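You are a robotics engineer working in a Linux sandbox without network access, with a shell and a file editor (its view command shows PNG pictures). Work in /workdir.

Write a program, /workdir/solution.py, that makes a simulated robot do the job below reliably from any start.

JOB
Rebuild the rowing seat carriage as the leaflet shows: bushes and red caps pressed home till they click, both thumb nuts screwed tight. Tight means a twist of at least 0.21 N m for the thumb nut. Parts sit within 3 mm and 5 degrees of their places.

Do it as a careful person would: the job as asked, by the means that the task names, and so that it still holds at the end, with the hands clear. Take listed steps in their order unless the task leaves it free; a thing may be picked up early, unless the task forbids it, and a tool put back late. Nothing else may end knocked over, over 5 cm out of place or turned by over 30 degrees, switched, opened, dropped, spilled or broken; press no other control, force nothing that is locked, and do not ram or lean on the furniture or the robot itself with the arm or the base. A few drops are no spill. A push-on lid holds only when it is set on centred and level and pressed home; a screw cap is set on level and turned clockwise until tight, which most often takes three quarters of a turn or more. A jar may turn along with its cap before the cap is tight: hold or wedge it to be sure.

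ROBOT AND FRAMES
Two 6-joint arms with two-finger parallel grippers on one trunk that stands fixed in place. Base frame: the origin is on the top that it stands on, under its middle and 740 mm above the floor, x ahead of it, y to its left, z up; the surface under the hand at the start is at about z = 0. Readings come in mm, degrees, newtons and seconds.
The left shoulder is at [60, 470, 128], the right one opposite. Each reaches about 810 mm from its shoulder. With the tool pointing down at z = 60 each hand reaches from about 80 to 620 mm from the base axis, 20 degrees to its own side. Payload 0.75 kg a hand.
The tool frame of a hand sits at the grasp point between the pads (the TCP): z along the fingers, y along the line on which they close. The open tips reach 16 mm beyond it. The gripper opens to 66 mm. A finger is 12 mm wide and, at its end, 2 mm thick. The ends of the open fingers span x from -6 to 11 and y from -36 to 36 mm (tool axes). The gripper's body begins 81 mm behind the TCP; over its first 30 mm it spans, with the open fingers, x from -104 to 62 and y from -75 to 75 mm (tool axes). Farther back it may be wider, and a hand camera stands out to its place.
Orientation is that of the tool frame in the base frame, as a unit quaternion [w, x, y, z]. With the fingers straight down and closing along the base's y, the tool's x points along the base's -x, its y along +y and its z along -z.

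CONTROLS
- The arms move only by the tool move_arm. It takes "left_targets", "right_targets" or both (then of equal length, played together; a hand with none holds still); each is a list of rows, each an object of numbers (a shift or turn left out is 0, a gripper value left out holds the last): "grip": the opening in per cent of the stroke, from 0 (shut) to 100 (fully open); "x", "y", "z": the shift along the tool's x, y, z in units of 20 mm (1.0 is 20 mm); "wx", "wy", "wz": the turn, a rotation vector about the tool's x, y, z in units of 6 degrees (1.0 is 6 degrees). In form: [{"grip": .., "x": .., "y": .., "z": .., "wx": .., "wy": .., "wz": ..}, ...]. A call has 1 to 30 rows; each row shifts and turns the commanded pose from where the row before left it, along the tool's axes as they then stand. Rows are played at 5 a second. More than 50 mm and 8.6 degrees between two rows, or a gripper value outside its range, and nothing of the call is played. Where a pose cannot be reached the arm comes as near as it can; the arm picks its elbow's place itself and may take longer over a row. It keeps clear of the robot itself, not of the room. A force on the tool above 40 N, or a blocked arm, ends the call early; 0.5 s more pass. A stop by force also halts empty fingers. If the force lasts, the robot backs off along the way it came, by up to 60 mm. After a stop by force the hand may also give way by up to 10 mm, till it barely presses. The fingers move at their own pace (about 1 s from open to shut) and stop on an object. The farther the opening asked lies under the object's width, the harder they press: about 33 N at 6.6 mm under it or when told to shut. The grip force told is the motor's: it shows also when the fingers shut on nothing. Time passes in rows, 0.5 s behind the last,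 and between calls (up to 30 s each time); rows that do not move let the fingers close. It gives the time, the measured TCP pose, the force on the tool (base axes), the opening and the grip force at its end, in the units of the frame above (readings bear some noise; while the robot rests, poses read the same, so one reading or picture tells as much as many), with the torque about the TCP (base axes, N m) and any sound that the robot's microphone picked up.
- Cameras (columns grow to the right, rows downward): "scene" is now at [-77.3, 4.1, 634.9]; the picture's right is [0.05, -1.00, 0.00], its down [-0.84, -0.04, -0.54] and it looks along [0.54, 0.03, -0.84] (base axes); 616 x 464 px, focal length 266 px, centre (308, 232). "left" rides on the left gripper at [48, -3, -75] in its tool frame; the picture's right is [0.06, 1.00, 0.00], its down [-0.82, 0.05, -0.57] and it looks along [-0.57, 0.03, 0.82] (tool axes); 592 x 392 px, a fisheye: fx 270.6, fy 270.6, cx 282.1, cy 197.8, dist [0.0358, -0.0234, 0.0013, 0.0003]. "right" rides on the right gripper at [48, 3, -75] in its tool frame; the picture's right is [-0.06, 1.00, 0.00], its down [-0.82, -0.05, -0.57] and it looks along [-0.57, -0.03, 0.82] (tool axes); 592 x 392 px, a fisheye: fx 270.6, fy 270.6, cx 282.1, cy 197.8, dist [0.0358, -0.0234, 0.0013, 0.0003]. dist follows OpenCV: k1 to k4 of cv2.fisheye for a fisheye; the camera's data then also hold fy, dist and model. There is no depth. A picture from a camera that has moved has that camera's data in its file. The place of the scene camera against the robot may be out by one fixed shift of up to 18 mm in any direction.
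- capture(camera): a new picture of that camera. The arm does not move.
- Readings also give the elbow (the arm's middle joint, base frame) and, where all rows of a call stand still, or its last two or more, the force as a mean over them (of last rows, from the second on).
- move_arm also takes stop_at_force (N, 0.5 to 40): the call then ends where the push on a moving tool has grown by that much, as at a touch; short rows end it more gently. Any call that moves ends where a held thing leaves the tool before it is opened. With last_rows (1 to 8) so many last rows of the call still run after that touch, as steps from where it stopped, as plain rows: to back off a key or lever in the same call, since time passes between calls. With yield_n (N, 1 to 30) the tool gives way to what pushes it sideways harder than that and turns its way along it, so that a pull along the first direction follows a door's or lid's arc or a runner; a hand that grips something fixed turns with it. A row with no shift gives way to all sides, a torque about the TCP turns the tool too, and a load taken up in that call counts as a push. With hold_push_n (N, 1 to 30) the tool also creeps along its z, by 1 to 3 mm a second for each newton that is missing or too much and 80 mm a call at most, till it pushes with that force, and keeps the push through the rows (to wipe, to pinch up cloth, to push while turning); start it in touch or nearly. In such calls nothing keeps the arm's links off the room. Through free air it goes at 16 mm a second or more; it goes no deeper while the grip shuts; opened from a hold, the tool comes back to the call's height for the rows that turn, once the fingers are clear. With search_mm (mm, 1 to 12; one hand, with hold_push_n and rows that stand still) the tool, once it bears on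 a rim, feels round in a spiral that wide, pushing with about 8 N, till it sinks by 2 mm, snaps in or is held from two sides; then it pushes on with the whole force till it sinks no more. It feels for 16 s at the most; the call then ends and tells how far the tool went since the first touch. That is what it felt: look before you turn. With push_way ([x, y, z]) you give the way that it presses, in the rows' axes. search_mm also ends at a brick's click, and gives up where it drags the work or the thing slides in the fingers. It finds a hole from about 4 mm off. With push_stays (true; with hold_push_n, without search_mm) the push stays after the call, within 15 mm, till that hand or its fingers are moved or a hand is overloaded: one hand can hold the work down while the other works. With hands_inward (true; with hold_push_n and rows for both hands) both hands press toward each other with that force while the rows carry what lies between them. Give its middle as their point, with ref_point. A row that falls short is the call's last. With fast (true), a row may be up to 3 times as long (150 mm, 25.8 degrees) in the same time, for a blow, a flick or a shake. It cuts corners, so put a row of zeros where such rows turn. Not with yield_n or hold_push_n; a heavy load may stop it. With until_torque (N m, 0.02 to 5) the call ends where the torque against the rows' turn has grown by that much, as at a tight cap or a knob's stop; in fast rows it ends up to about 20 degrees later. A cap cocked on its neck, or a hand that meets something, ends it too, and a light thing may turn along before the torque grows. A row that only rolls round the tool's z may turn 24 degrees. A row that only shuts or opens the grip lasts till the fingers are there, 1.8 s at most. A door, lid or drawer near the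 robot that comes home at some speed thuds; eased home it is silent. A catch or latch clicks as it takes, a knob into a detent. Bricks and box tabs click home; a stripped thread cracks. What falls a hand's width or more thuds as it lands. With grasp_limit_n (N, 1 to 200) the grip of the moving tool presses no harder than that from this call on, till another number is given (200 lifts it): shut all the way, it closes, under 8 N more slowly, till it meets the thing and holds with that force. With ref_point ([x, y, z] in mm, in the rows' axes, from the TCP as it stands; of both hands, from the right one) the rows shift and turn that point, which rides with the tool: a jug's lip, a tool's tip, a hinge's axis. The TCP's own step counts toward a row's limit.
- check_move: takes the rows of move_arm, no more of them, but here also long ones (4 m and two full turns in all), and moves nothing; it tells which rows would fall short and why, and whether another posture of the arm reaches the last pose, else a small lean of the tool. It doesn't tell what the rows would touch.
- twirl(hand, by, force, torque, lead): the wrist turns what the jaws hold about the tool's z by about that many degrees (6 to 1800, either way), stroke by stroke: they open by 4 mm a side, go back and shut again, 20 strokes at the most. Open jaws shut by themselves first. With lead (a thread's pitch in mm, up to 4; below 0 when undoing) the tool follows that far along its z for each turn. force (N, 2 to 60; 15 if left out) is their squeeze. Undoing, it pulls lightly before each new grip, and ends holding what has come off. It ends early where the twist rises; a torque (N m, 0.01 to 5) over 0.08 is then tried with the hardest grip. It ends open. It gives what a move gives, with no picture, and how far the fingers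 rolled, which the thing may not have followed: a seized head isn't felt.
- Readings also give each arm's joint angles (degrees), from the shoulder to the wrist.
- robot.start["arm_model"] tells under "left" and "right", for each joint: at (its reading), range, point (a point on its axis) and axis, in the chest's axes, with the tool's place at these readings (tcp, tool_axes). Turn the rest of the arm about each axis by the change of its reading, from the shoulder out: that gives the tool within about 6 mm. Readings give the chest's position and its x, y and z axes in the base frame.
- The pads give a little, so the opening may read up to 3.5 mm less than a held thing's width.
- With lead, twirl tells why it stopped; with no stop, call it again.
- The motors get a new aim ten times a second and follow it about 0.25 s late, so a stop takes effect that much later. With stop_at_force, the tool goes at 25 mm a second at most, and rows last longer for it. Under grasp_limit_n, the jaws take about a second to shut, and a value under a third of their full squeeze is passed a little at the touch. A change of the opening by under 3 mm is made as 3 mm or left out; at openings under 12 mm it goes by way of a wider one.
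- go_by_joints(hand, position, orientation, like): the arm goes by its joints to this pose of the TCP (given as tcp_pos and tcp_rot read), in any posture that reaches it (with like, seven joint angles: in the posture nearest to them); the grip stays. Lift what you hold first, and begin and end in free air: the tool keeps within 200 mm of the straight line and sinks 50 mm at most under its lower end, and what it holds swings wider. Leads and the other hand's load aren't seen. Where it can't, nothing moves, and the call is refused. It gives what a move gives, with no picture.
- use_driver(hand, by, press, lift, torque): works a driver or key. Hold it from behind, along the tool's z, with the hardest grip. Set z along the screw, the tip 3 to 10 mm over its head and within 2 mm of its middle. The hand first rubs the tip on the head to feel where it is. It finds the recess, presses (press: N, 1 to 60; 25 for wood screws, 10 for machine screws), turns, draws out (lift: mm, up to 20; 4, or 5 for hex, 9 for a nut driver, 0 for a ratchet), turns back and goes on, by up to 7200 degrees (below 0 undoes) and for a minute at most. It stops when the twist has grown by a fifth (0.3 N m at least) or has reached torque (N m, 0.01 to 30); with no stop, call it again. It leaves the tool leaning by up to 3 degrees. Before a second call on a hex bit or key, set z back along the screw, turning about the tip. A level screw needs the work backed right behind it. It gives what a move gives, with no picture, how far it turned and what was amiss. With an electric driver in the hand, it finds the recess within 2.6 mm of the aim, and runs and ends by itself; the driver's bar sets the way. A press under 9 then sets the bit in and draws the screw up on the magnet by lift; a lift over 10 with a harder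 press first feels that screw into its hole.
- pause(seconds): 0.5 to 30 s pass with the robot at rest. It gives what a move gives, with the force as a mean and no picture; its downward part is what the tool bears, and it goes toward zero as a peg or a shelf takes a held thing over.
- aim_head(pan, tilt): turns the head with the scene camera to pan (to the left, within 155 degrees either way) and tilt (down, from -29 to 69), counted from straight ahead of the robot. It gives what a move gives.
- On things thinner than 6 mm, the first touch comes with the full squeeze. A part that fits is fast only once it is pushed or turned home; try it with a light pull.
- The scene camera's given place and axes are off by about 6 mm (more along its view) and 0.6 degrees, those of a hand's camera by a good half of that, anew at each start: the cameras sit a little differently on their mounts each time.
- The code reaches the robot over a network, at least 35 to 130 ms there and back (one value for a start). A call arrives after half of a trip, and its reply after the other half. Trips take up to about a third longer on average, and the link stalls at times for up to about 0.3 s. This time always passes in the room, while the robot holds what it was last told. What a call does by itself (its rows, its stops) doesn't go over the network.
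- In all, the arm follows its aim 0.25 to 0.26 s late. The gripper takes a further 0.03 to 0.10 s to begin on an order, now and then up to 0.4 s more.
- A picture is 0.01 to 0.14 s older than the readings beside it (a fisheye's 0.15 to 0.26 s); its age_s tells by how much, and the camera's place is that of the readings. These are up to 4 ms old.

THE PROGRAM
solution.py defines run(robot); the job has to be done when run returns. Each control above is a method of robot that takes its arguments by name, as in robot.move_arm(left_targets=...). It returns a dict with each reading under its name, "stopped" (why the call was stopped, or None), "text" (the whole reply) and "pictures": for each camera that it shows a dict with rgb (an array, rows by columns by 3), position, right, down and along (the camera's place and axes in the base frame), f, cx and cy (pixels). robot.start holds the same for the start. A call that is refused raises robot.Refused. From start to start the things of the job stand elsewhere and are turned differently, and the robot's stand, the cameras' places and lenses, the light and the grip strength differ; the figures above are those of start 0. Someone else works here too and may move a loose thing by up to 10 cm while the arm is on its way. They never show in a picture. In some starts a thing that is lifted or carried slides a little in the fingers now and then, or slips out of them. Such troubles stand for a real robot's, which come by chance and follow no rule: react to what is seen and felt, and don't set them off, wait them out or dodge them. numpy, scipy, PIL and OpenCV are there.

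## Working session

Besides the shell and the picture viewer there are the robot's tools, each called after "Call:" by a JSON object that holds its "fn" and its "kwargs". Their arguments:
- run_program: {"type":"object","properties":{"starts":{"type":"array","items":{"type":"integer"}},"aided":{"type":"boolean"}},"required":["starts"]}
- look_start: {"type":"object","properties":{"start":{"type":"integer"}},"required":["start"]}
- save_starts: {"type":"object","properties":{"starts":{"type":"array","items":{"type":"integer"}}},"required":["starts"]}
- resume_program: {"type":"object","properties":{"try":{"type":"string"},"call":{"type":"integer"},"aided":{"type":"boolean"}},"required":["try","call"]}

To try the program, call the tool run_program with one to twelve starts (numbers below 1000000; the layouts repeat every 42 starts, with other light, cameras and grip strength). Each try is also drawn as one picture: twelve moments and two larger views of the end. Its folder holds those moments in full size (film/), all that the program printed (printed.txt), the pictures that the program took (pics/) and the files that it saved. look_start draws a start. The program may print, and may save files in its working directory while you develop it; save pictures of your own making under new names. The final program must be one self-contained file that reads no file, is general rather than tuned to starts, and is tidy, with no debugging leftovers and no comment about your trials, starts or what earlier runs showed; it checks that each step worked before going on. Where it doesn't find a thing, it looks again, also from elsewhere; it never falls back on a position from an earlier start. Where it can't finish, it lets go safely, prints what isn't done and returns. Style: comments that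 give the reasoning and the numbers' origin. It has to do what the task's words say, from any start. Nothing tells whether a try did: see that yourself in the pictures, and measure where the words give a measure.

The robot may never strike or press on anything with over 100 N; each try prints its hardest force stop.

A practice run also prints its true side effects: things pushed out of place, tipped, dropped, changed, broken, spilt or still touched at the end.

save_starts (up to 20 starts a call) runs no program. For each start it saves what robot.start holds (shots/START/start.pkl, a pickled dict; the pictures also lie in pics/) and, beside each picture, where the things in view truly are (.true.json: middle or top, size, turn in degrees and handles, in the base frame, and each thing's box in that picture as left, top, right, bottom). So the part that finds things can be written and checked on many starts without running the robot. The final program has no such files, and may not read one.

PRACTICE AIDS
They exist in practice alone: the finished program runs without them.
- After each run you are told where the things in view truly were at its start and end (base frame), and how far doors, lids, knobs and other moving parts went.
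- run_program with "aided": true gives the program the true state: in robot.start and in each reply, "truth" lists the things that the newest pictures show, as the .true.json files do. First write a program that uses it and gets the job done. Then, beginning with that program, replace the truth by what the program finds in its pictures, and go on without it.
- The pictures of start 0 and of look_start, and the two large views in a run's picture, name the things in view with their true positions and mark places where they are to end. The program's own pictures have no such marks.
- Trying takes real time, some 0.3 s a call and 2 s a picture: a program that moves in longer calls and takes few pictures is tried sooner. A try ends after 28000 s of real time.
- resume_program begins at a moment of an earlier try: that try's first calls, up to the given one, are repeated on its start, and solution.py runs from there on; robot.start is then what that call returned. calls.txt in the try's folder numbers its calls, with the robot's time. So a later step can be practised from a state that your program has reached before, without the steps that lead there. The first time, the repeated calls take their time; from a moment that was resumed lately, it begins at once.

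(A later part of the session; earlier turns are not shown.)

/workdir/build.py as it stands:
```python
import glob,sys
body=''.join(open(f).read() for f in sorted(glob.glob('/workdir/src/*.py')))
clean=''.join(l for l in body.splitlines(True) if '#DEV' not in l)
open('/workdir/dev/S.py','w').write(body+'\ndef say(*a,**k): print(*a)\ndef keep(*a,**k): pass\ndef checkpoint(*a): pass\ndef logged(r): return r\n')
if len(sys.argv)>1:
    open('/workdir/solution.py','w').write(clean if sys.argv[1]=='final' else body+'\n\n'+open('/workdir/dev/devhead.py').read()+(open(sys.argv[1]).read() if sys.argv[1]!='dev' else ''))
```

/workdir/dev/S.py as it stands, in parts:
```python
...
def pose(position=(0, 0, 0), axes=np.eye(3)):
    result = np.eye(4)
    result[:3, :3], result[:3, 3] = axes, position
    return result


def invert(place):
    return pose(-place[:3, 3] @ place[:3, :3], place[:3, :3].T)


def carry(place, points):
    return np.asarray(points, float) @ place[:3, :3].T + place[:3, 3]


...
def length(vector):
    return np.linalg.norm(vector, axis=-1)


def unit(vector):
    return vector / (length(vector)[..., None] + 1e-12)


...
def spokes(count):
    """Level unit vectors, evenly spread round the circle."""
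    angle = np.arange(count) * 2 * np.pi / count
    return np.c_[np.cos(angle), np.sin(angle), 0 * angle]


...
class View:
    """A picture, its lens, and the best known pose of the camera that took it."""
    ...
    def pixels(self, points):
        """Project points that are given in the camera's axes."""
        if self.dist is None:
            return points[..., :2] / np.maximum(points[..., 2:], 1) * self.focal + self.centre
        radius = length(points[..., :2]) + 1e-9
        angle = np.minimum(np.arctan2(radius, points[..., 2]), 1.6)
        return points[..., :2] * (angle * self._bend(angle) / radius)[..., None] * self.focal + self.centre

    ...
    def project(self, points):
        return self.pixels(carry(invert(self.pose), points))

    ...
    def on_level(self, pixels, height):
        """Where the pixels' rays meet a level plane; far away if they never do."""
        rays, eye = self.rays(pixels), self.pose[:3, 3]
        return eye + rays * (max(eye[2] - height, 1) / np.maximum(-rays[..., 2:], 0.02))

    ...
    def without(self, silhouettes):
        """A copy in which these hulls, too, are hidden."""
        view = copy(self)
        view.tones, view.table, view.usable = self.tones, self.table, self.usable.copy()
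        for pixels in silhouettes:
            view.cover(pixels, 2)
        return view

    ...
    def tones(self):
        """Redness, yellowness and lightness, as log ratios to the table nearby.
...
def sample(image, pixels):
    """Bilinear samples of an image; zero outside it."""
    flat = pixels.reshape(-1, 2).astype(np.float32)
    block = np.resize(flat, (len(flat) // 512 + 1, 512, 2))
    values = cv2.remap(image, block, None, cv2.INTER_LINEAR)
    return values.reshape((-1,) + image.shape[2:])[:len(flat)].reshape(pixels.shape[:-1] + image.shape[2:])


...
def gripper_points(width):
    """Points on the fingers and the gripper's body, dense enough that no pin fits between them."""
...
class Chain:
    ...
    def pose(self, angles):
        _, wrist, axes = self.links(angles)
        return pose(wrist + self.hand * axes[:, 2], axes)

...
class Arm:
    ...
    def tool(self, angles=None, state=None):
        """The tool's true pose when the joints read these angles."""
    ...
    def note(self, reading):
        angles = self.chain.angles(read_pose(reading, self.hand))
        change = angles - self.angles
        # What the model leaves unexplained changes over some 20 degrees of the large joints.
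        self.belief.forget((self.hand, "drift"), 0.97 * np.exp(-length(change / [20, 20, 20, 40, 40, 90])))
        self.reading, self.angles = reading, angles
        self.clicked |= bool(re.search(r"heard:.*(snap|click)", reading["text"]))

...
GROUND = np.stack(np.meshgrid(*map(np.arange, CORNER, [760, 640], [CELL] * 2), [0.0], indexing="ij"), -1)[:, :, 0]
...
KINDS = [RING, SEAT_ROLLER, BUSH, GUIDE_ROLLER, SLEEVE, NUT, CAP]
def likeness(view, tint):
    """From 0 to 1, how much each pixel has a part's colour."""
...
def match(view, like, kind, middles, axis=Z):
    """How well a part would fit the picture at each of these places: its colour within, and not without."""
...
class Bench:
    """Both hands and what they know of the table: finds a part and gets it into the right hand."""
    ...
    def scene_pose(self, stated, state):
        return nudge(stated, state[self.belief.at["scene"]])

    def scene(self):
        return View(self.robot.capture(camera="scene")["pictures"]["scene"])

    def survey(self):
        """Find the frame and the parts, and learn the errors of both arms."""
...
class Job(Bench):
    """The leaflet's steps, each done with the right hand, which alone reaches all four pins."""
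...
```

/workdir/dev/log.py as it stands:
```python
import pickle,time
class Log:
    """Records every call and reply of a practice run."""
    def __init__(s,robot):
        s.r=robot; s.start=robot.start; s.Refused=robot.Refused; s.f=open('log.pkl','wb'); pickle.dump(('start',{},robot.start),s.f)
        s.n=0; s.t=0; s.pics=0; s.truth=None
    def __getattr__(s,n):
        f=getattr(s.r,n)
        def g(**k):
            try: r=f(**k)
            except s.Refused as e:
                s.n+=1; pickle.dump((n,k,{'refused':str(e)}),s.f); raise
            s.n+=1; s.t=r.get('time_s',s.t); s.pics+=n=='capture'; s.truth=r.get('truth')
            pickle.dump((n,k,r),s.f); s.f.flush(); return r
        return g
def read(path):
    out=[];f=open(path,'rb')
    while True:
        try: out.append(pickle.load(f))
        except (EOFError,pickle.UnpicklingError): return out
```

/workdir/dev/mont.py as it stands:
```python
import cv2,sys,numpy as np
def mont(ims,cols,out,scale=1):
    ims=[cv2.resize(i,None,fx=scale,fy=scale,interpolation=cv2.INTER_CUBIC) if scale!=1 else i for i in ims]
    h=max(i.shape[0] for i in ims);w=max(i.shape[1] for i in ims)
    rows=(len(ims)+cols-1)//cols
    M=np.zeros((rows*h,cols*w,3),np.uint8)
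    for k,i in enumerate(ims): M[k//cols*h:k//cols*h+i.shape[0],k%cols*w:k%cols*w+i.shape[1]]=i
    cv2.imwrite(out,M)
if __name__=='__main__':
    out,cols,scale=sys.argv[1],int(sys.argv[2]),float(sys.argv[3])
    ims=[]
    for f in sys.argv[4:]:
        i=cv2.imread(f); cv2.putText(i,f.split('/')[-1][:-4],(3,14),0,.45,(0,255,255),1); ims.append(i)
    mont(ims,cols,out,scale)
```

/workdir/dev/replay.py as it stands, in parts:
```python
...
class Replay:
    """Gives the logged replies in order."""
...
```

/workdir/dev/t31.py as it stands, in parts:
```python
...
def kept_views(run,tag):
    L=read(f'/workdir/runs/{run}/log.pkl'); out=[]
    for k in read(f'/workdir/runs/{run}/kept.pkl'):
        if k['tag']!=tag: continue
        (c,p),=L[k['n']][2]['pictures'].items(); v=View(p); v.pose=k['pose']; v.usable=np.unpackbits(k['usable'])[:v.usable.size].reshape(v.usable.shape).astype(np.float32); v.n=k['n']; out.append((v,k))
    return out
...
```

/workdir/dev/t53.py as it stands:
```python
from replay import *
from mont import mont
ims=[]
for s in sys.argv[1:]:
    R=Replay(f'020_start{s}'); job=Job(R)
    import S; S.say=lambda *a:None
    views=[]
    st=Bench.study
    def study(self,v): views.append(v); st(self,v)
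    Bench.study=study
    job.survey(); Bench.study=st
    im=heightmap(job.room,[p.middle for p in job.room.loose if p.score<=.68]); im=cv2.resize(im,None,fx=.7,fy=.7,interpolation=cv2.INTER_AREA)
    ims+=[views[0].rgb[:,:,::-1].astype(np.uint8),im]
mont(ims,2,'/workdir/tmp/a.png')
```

```bash
cd /workdir/dev; cat t31.py | head -30; cat > mktruth.py <<'E'
"""cache of true things per call: tmp/truth_RUN.pkl -> list of (call, name, centre, tilt, yaw)"""
import sys,pickle,glob,os
from log import read
def things(T):
    if isinstance(T,dict): return [t for v in T.values() for t in things(v)] if 'name' not in T else [T]
    if isinstance(T,list): return [t for v in T for t in things(v)]
    return []
def truth(run):
    f=f'/workdir/tmp/truth_{run}.pkl'
    if not os.path.exists(f):
        L=read(f'/workdir/runs/{run}/log.pkl')
        pickle.dump([(i,t['name'],t['centre'],t['tilt'],t['yaw']) for i,(n,k,r) in enumerate(L) for t in things(r.get('truth') or [])],open(f,'wb'))
    return pickle.load(open(f,'rb'))
if __name__=='__main__':
    for r in sys.argv[1:]:
        for d in sorted(glob.glob(f'/workdir/runs/{r}_*')): print(d,len(truth(os.path.basename(d))))
E
python3 mktruth.py 020 023 | tail -3
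cat > t61.py <<'E'
import re,glob,os,numpy as np,collections
from mktruth import truth
real=collections.defaultdict(list); false=collections.defaultdict(list)
for d in sorted(glob.glob('/workdir/runs/02[03]_*')):
    run=os.path.basename(d); T=truth(run)
    for l in open(d+'/notes.txt'):
        m=re.match(r'\[(\d+) .*?candidate (\D+) (-?[\d.]+) (left|right) \[(.*?)\] \[(.*?)\] ([\d.]+)',l)
        if not m: continue
        n,kind,p,s=int(m[1]),m[2],np.array(m[5].split(),float),float(m[7])
        ok=any(k==kind and n-12<i<n+6 and np.linalg.norm(np.array(c[:2])-p[:2])<22 and c[2]<125 for i,k,c,*_ in T)
        (real if ok else false)[kind].append((s,run[4:],n,p[:2].round().tolist(),round(p[2])))
for k in real:
    r=sorted(real[k]); f=sorted(false[k],reverse=True)
    print(k,len(r),'lowest real',[(a[0],a[1][5:],a[2]) for a in r[:7]]); print('   false',len(f),[sum(a[0]>t for a in f) for t in(.3,.4,.5,.6,.7)],[(a[0],a[1][5:],a[3],a[4]) for a in f[:40:5]])
E
python3 t61.py
```

```text
from replay import *
from mont import mont
import time
def kept_views(run,tag):
    L=read(f'/workdir/runs/{run}/log.pkl'); out=[]
    for k in read(f'/workdir/runs/{run}/kept.pkl'):
        if k['tag']!=tag: continue
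        (c,p),=L[k['n']][2]['pictures'].items(); v=View(p); v.pose=k['pose']; v.usable=np.unpackbits(k['usable'])[:v.usable.size].reshape(v.usable.shape).astype(np.float32); v.n=k['n']; out.append((v,k))
    return out
if __name__=='__main__':
  ims=[]
  for s in(0,3,7):
    for v,k in kept_views(f'015_start{s}','plate'):
        t=time.time(); fits=[]
        for yaw in(0,180):
            place=k['place']@pose(axes=turn(Z*yaw)); po=lambda st:invert(v.pose)@nudge(place,st)
            mean,cov=np.zeros(6),np.diag(np.square([8,8,8,6,6,4.]))
            st=search_edges(v,PLATE.edges(po(mean)),po,mean,cov,likeness(v,'grey'),(12,8,5,3,2))
            f=fit_edges(v,PLATE.edges,po,mean,cov,(5,3,2,1.5),state=st); fits.append((f.share,nudge(place,f.state),f))
        b=max(fits,key=lambda x:x[0]); P=b[1]
        print(s,v.n,[round(x[0],2) for x in fits],b[2].count,carry(P,[0,0,11]),P[:3,2]*57.3,round(heading(P[:3,0]),1),step_to(P,k['place'])[:3],round(time.time()-t,2))
        c=invert(v.pose)@P; px=v.pixels(carry(c,PLATE.edges(c).points)); ims.append(crop(v,np.clip(px,0,[592,392]),450,.8,px))
  mont(ims,4,'/workdir/tmp/a.png')
/workdir/runs/023_start29 17382
/workdir/runs/023_start30 24736
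/workdir/runs/023_start31 8048
spacer ring 223 lowest real [(0.46, '20', 58), (0.47, '31', 126), (0.52, '31', 107), (0.52, '31', 356), (0.53, '31', 272), (0.54, '31', 389), (0.54, '31', 476)]
   false 243 [211, 139, 36, 12, 1] [(0.84, '12', [286.0, 474.0], 11), (0.64, '12', [440.0, -452.0], 11), (0.62, '31', [446.0, 382.0], 11), (0.6, '12', [297.0, -263.0], 11), (0.55, '12', [386.0, -386.0], 11), (0.54, '12', [446.0, -455.0], 4), (0.52, '31', [412.0, -460.0], 11), (0.51, '24', [454.0, 446.0], 11)]
seat roller 242 lowest real [(0.23, '26', 281), (0.23, '26', 284), (0.23, '26', 286), (0.26, '25', 139), (0.28, '25', 127), (0.32, '25', 133), (0.32, '29', 139)]
   false 749 [723, 607, 406, 193, 114] [(0.92, '26', [355.0, -146.0], 53), (0.88, '28', [274.0, -10.0], 53), (0.84, '29', [277.0, -12.0], 52), (0.83, '26', [286.0, -163.0], 53), (0.82, '29', [275.0, -13.0], 52), (0.81, '26', [283.0, -11.0], 53), (0.8, '26', [274.0, -10.0], 53), (0.8, '26', [274.0, -10.0], 53)]
bronze bush 163 lowest real [(0.35, '20', 294), (0.35, '20', 298), (0.38, '20', 263), (0.38, '20', 336), (0.38, '20', 429), (0.44, '10', 124), (0.49, '23', 256)]
   false 178 [143, 95, 26, 17, 14] [(1.0, '25', [401.0, -40.0], 8), (0.97, '25', [398.0, 242.0], 8), (0.91, '25', [406.0, 243.0], 8), (0.68, '25', [327.0, 367.0], 11), (0.56, '25', [402.0, 366.0], 11), (0.51, '10', [497.0, 472.0], 11), (0.49, '22', [289.0, 635.0], 11), (0.48, '25', [414.0, 369.0], 11)]
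guide roller 101 lowest real [(0.42, '15', 258), (0.47, '14', 252), (0.5, '18', 267), (0.51, '10', 293), (0.51, '12', 380), (0.57, '25', 694), (0.58, '11', 386)]
   false 5 [5, 3, 2, 1, 1] [(0.8, '18', [459.0, -75.0], 11)]
spacer sleeve 105 lowest real [(0.61, '13', 356), (0.73, '21', 334), (0.74, '18', 285), (0.75, '12', 438), (0.77, '10', 350), (0.81, '23', 421), (0.81, '23', 424)]
   false 0 [0, 0, 0, 0, 0] []
thumb nut 223 lowest real [(0.38, '12', 745), (0.38, '12', 752), (0.48, '12', 775), (0.49, '12', 629), (0.49, '12', 695), (0.5, '12', 645), (0.5, '12', 647)]
   false 288 [273, 128, 27, 11, 1] [(0.71, '21', [273.0, -313.0], 12), (0.66, '21', [269.0, -548.0], 14), (0.61, '20', [270.0, -546.0], 14), (0.52, '30', [485.0, -556.0], 14), (0.51, '21', [244.0, -179.0], 108), (0.51, '11', [278.0, 593.0], 16), (0.49, '28', [551.0, -569.0], 14), (0.49, '21', [91.0, 630.0], 14)]
push cap 149 lowest real [(0.36, '23', 696), (0.36, '23', 698), (0.36, '23', 1009), (0.36, '23', 1011), (0.38, '23', 1175), (0.39, '23', 1336), (0.4, '23', 1415)]
   false 2 [2, 0, 0, 0, 0] [(0.36, '23', [158.0, -54.0], 104)]
```

```bash
cd /workdir/dev; sed -i 's/020_start{s}/023_start{s}/' t53.py; cd ..; python3 build.py; cd dev; python3 t53.py 31 25
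```

```text
(no output)
```

View /workdir/tmp/a.png

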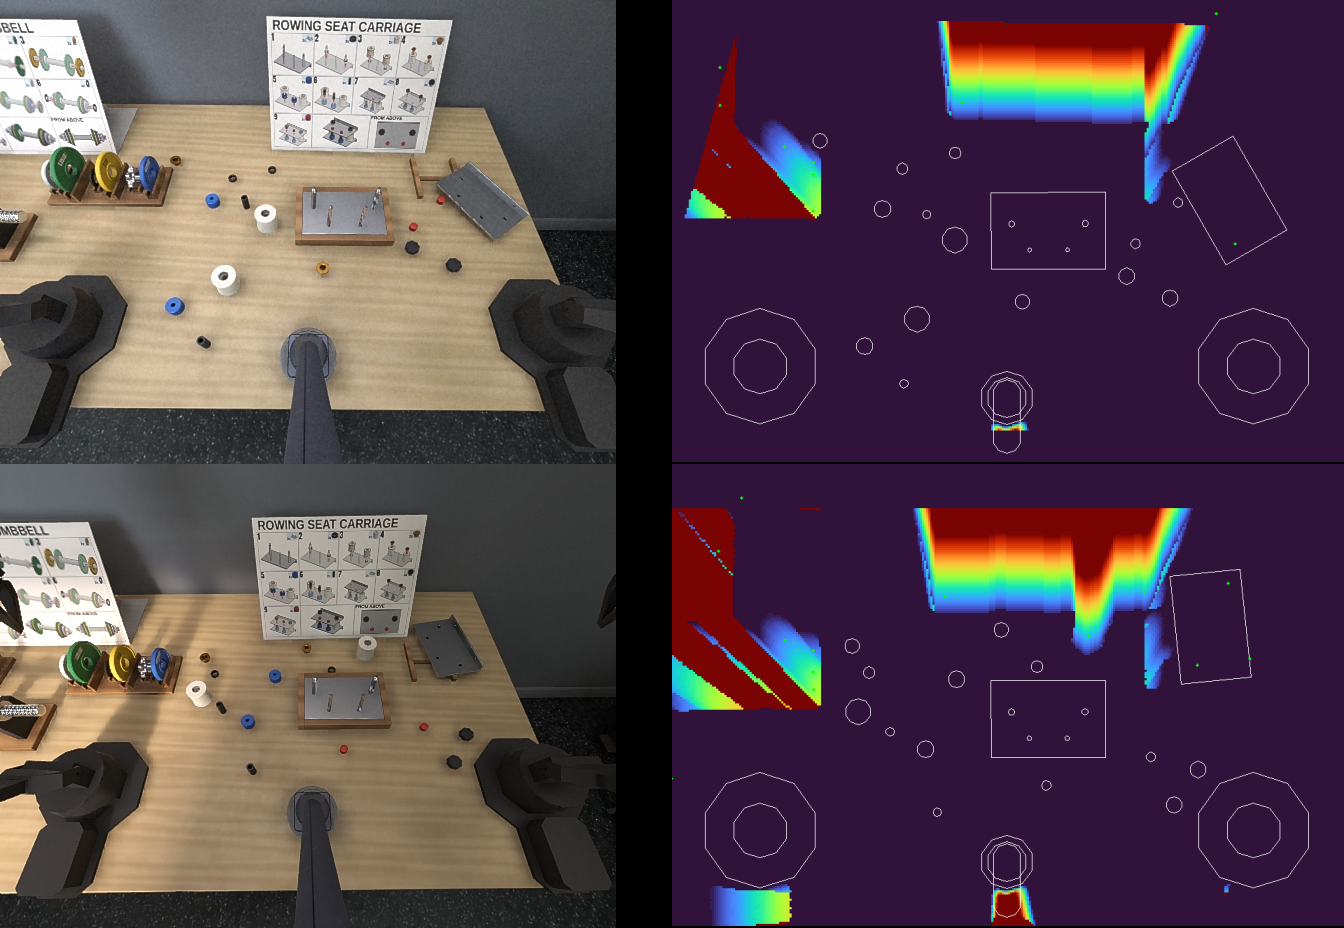

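```bash
cd /workdir/dev; cat > t62.py <<'E'
from replay import *
import S; S.say=lambda *a:None
for s in (20,22,25,27,31):
    R=Replay(f'023_start{s}'); job=Job(R); views=[]
    st=Bench.study
    def study(self,v): views.append(v); st(self,v)
    Bench.study=study; job.survey(); Bench.study=st
    v=views[0].without([]); v.pose=job.scene_pose(v.pose,job.belief.mean)
    top=cv2.morphologyEx((sample(v.table,v.project(GROUND))>.4).astype(np.uint8),cv2.MORPH_OPEN,np.ones((7,7)))
    g=GROUND[top>0]; print(s,g.min(0),g.max(0),[ (y,g[abs(g[:,1]-y)<20,0].max()) for y in(-500,-400,200,350)],[(x,g[abs(g[:,0]-x)<20,1].min()) for x in(250,450,650)])
    if s==31: print(v.on_level([[560,229],[600,231]],-740))
    if s==25:
        print(v.on_level([[560,698-464],[600,700-464]],-740))
        for n in (969,998,1054):
            job.right.note(R.L[n][2]); print(n,carry(job.right.tool(),gripper_points(66)).max(0),R.L[n][2]['right_force'])
E
python3 t62.py; python3 - <<'E'
import glob,json
xs=[]
for f in glob.glob('/workdir/shots/*/pics/*scene.true.json'):
    T=json.load(open(f)); T=T if isinstance(T,list) else T.get('things',T)
    for t in T:
        c=t.get('centre') or t.get('middle')
        if c and c[0]>570 and c[2]<30: xs.append((c[0],c[1],t['name'],f.split('/')[3]))
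print(sorted(xs)[::-1])
E
```

```text
20 [-120. -640.    0.] [744. 636.   0.] [(-500, np.float64(744.0)), (-400, np.float64(740.0)), (200, np.float64(740.0)), (350, np.float64(736.0))] [(250, np.float64(-544.0)), (450, np.float64(-548.0)), (650, np.float64(-544.0))]
22 [ -88. -556.    0.] [752. 636.   0.] [(-500, np.float64(736.0)), (-400, np.float64(752.0)), (200, np.float64(736.0)), (350, np.float64(736.0))] [(250, np.float64(-548.0)), (450, np.float64(-552.0)), (650, np.float64(-556.0))]
25 [-120. -544.    0.] [692. 636.   0.] [(-500, np.float64(692.0)), (-400, np.float64(692.0)), (200, np.float64(688.0)), (350, np.float64(688.0))] [(250, np.float64(-540.0)), (450, np.float64(-540.0)), (650, np.float64(-540.0))]
[[  695.16 -1408.29  -740.  ]
 [  681.13 -1625.08  -740.  ]]
969 [ 709.08 -345.55  356.23] [-5.7, 0.1, -1.1]
998 [ 708.8  -344.07  357.81] [-5.9, 0.5, -1.5]
1054 [ 708.85 -345.24  356.7 ] [-4.1, 0.1, 0.2]
27 [ -84. -544.    0.] [756. 636.   0.] [(-500, np.float64(724.0)), (-400, np.float64(728.0)), (200, np.float64(728.0)), (350, np.float64(732.0))] [(250, np.float64(-544.0)), (450, np.float64(-544.0)), (650, np.float64(-544.0))]
31 [ -80. -540.    0.] [736. 636.   0.] [(-500, np.float64(728.0)), (-400, np.float64(728.0)), (200, np.float64(736.0)), (350, np.float64(732.0))] [(250, np.float64(-540.0)), (450, np.float64(-540.0)), (650, np.float64(-536.0))]
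[[  734.37 -1302.28  -740.  ]
 [  724.39 -1504.29  -740.  ]]
[(636.0, -318.0, 'thumb nut', '9'), (620.0, 216.0, 'bronze bush', '8'), (620.0, 162.0, 'bronze bush', '10'), (618.0, 270.0, 'guide roller', '7'), (586.0, 173.0, 'bronze bush', '38'), (585.0, 254.0, 'spacer ring', '28'), (581.0, 254.0, 'seat roller', '14'), (574.0, 252.0, 'bronze bush', '6')]
```

```bash
cd /workdir/dev; cat > t63.py <<'E'
from replay import *
from t31 import kept_views
from mktruth import truth
import glob,os,collections,pickle
K={k.name:k for k in KINDS}
RAD={'thumb nut':(5.7,11.5),'push cap':(2,5.8),'seat roller':(8.3,14)}
out=[]
for d in sorted(glob.glob('/workdir/runs/023_*')):
    run=os.path.basename(d); T=collections.defaultdict(list)
    for t in truth(run): T[t[0]].append(t)
    best={}
    for v,k in kept_views(run,'part'):
        if k['kind'] in RAD and k['share']>.55 and k['share']>best.get((v.n,k['kind']),(0,{'share':0}))[1]['share']: best[v.n,k['kind']]=v,k
    for v,k in best.values():
        kind=K[k['kind']]; P=invert(k['eye'])@k['result']; W=v.pose@P; mid=carry(W,Z*kind.height/2)
        c=[t for t in T[v.n] if t[1]==kind.name and length(np.array(t[2])-mid)<14]
        if not c: continue
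        tilt=c[0][3]
        if 30<tilt<150 or abs(W[2,2])<.8: continue
        eye=invert(P)[:3,3]-Z*kind.height/2; h=kind.height*(eye[2]>0)
        a,b=(np.median(sample(v.tones[...,2],v.pixels(carry(P,r*spokes(16)+h*Z)))) for r in RAD[kind.name])
        held=length(k['eye'][:3,3]-[48,0,-75])<15; onpin=(not held) and mid[2]>50 and k['spread'][0]==1
        out.append((kind.name,'held' if held else 'pin' if onpin else 'loose',tilt>90,round(float(a-b),2),round(abs(unit(eye)[2]),2),run[9:],v.n,W[2,2]<0))
pickle.dump(out,open('/workdir/tmp/ends.pkl','wb'))
for key in sorted({o[:3] for o in out}):
    o=sorted((x for x in out if x[:3]==key),key=lambda x:x[3]); print(key,len(o),np.percentile([x[3] for x in o],[0,5,25,50,75,95,100]),[x[3:7] for x in o[:2]+o[-2:]])
E
python3 t63.py | sed 's/np.float64//g'
```

```text
('push cap', 'held', False) 29 [-0.11 -0.02  0.07  0.1   0.16  0.2   0.21] [(-0.11, (0.24), '30', 1559), (-0.02, (0.89), '30', 1574), (0.2, (0.89), '29', 1045), (0.21, (0.89), '28', 934)]
('push cap', 'held', True) 7 [-1.74 -1.63 -1.06 -0.76 -0.69 -0.63 -0.62] [(-1.74, (0.89), '30', 1513), (-1.37, (0.89), '30', 1511), (-0.66, (0.9), '30', 1473), (-0.62, (0.9), '30', 1413)]
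('push cap', 'loose', False) 19 [-0.04 -0.03 -0.03  0.02  0.04  0.17  0.18] [(-0.04, (0.93), '20', 1045), (-0.03, (0.93), '20', 1018), (0.17, (1.0), '21', 980), (0.18, (0.99), '21', 956)]
('push cap', 'loose', True) 5 [-1.78 -1.71 -1.42 -1.32 -1.19 -1.13 -1.12] [(-1.78, (0.94), '30', 1505), (-1.42, (0.94), '30', 1405), (-1.19, (0.93), '30', 1531), (-1.12, (0.94), '30', 1533)]
('push cap', 'pin', False) 8 [-0.02 -0.02 -0.    0.01  0.04  0.05  0.05] [(-0.02, (0.93), '28', 941), (-0.01, (0.94), '30', 1580), (0.04, (0.93), '28', 1015), (0.05, (0.96), '23', 681)]
('push cap', 'pin', True) 1 [-1.06 -1.06 -1.06 -1.06 -1.06 -1.06 -1.06] [(-1.06, (0.95), '30', 1432), (-1.06, (0.95), '30', 1432)]
('seat roller', 'held', False) 75 [-1.09 -1.07 -0.94 -0.86 -0.64 -0.34  0.05] [(-1.09, (0.89), '21', 107), (-1.09, (0.91), '22', 138), (-0.02, (0.22), '28', 207), (0.05, (0.22), '25', 235)]
('seat roller', 'held', True) 3 [0.28 0.28 0.3  0.32 0.36 0.4  0.41] [(0.28, (0.98), '28', 181), (0.32, (0.98), '25', 213), (0.32, (0.98), '25', 213), (0.41, (0.97), '29', 533)]
('seat roller', 'loose', False) 42 [-1.24 -1.19 -1.1  -1.   -0.83 -0.72 -0.67] [(-1.24, (0.95), '27', 122), (-1.2, (0.95), '22', 112), (-0.67, (0.96), '26', 104), (-0.67, (0.94), '28', 113)]
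('seat roller', 'loose', True) 2 [-0.04 -0.04 -0.03 -0.02 -0.    0.01  0.01] [(-0.04, (0.95), '25', 204), (0.01, (0.93), '25', 208), (-0.04, (0.95), '25', 204), (0.01, (0.93), '25', 208)]
('seat roller', 'pin', False) 19 [-1.54 -1.44 -1.19 -1.14 -1.07 -1.04 -0.99] [(-1.54, (0.97), '22', 144), (-1.43, (0.97), '22', 108), (-1.04, (0.96), '27', 136), (-0.99, (0.96), '30', 132)]
('thumb nut', 'held', False) 68 [-0.88 -0.08 -0.01  0.03  0.06  0.1   0.15] [(-0.88, (0.01), '30', 1283), (-0.19, (0.91), '21', 484), (0.14, (0.82), '20', 854), (0.15, (0.88), '20', 831)]
('thumb nut', 'held', True) 1 [1.52 1.52 1.52 1.52 1.52 1.52 1.52] [(1.52, (0.97), '30', 548), (1.52, (0.97), '30', 548)]
('thumb nut', 'loose', False) 32 [-0.1  -0.07 -0.02  0.01  0.02  0.03  0.03] [(-0.1, (0.94), '23', 574), (-0.08, (0.94), '21', 478), (0.03, (0.93), '25', 979), (0.03, (0.93), '25', 1007)]
('thumb nut', 'loose', True) 1 [0.49 0.49 0.49 0.49 0.49 0.49 0.49] [(0.49, (0.94), '29', 928), (0.49, (0.94), '29', 928)]
('thumb nut', 'pin', False) 15 [-0.06 -0.05 -0.04 -0.02  0.01  0.03  0.04] [(-0.06, (0.94), '25', 938), (-0.04, (0.92), '20', 1015), (0.02, (0.92), '29', 1012), (0.04, (0.93), '28', 905)]
```

```bash
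cd /workdir/dev; cat > t64.py <<'E'
from replay import *
from mont import mont
from mktruth import truth
import collections
ims=[]
name=sys.argv[1]; kind={k.name:k for k in KINDS}[name]
for spec in sys.argv[2:]:
    run,ns=spec.split(':'); L=read(f'/workdir/runs/{run}/log.pkl'); T=truth(run)
    for n in map(int,ns.split(',')):
        while not L[n][2].get('pictures'): n-=1
        (c,p),=L[n][2]['pictures'].items(); v=View(p); like=likeness(v,kind.tint)
        for t in T:
            if t[0]==n and t[1]==name and t[2][2]<55:
                px=v.project(np.array([t[2]])); 
                if not (0<px[0,0]<592 and 0<px[0,1]<460): continue
                s=int(min(60*270/length(np.array(t[2])-v.pose[:3,3]),110))
                for im in (v.rgb[:,:,::-1],np.dstack([like,v.table*.5,like])*255):
                    i=cv2.resize(cv2.getRectSubPix(im.astype(np.float32),(2*s,2*s),tuple(map(float,px[0]))).clip(0,255).astype(np.uint8),(165,165)); cv2.putText(i,f'{run[9:]} {n} t{t[3]}',(3,14),0,.45,(0,255,255),1); ims.append(i)
mont(ims,8,'/workdir/tmp/a.png')
E
python3 t64.py "seat roller" 023_start26:215,281,284,700,720,900,1000 023_start25:93,127,133,139 023_start29:139 023_start28:125,170
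```

```text
(no output)
```

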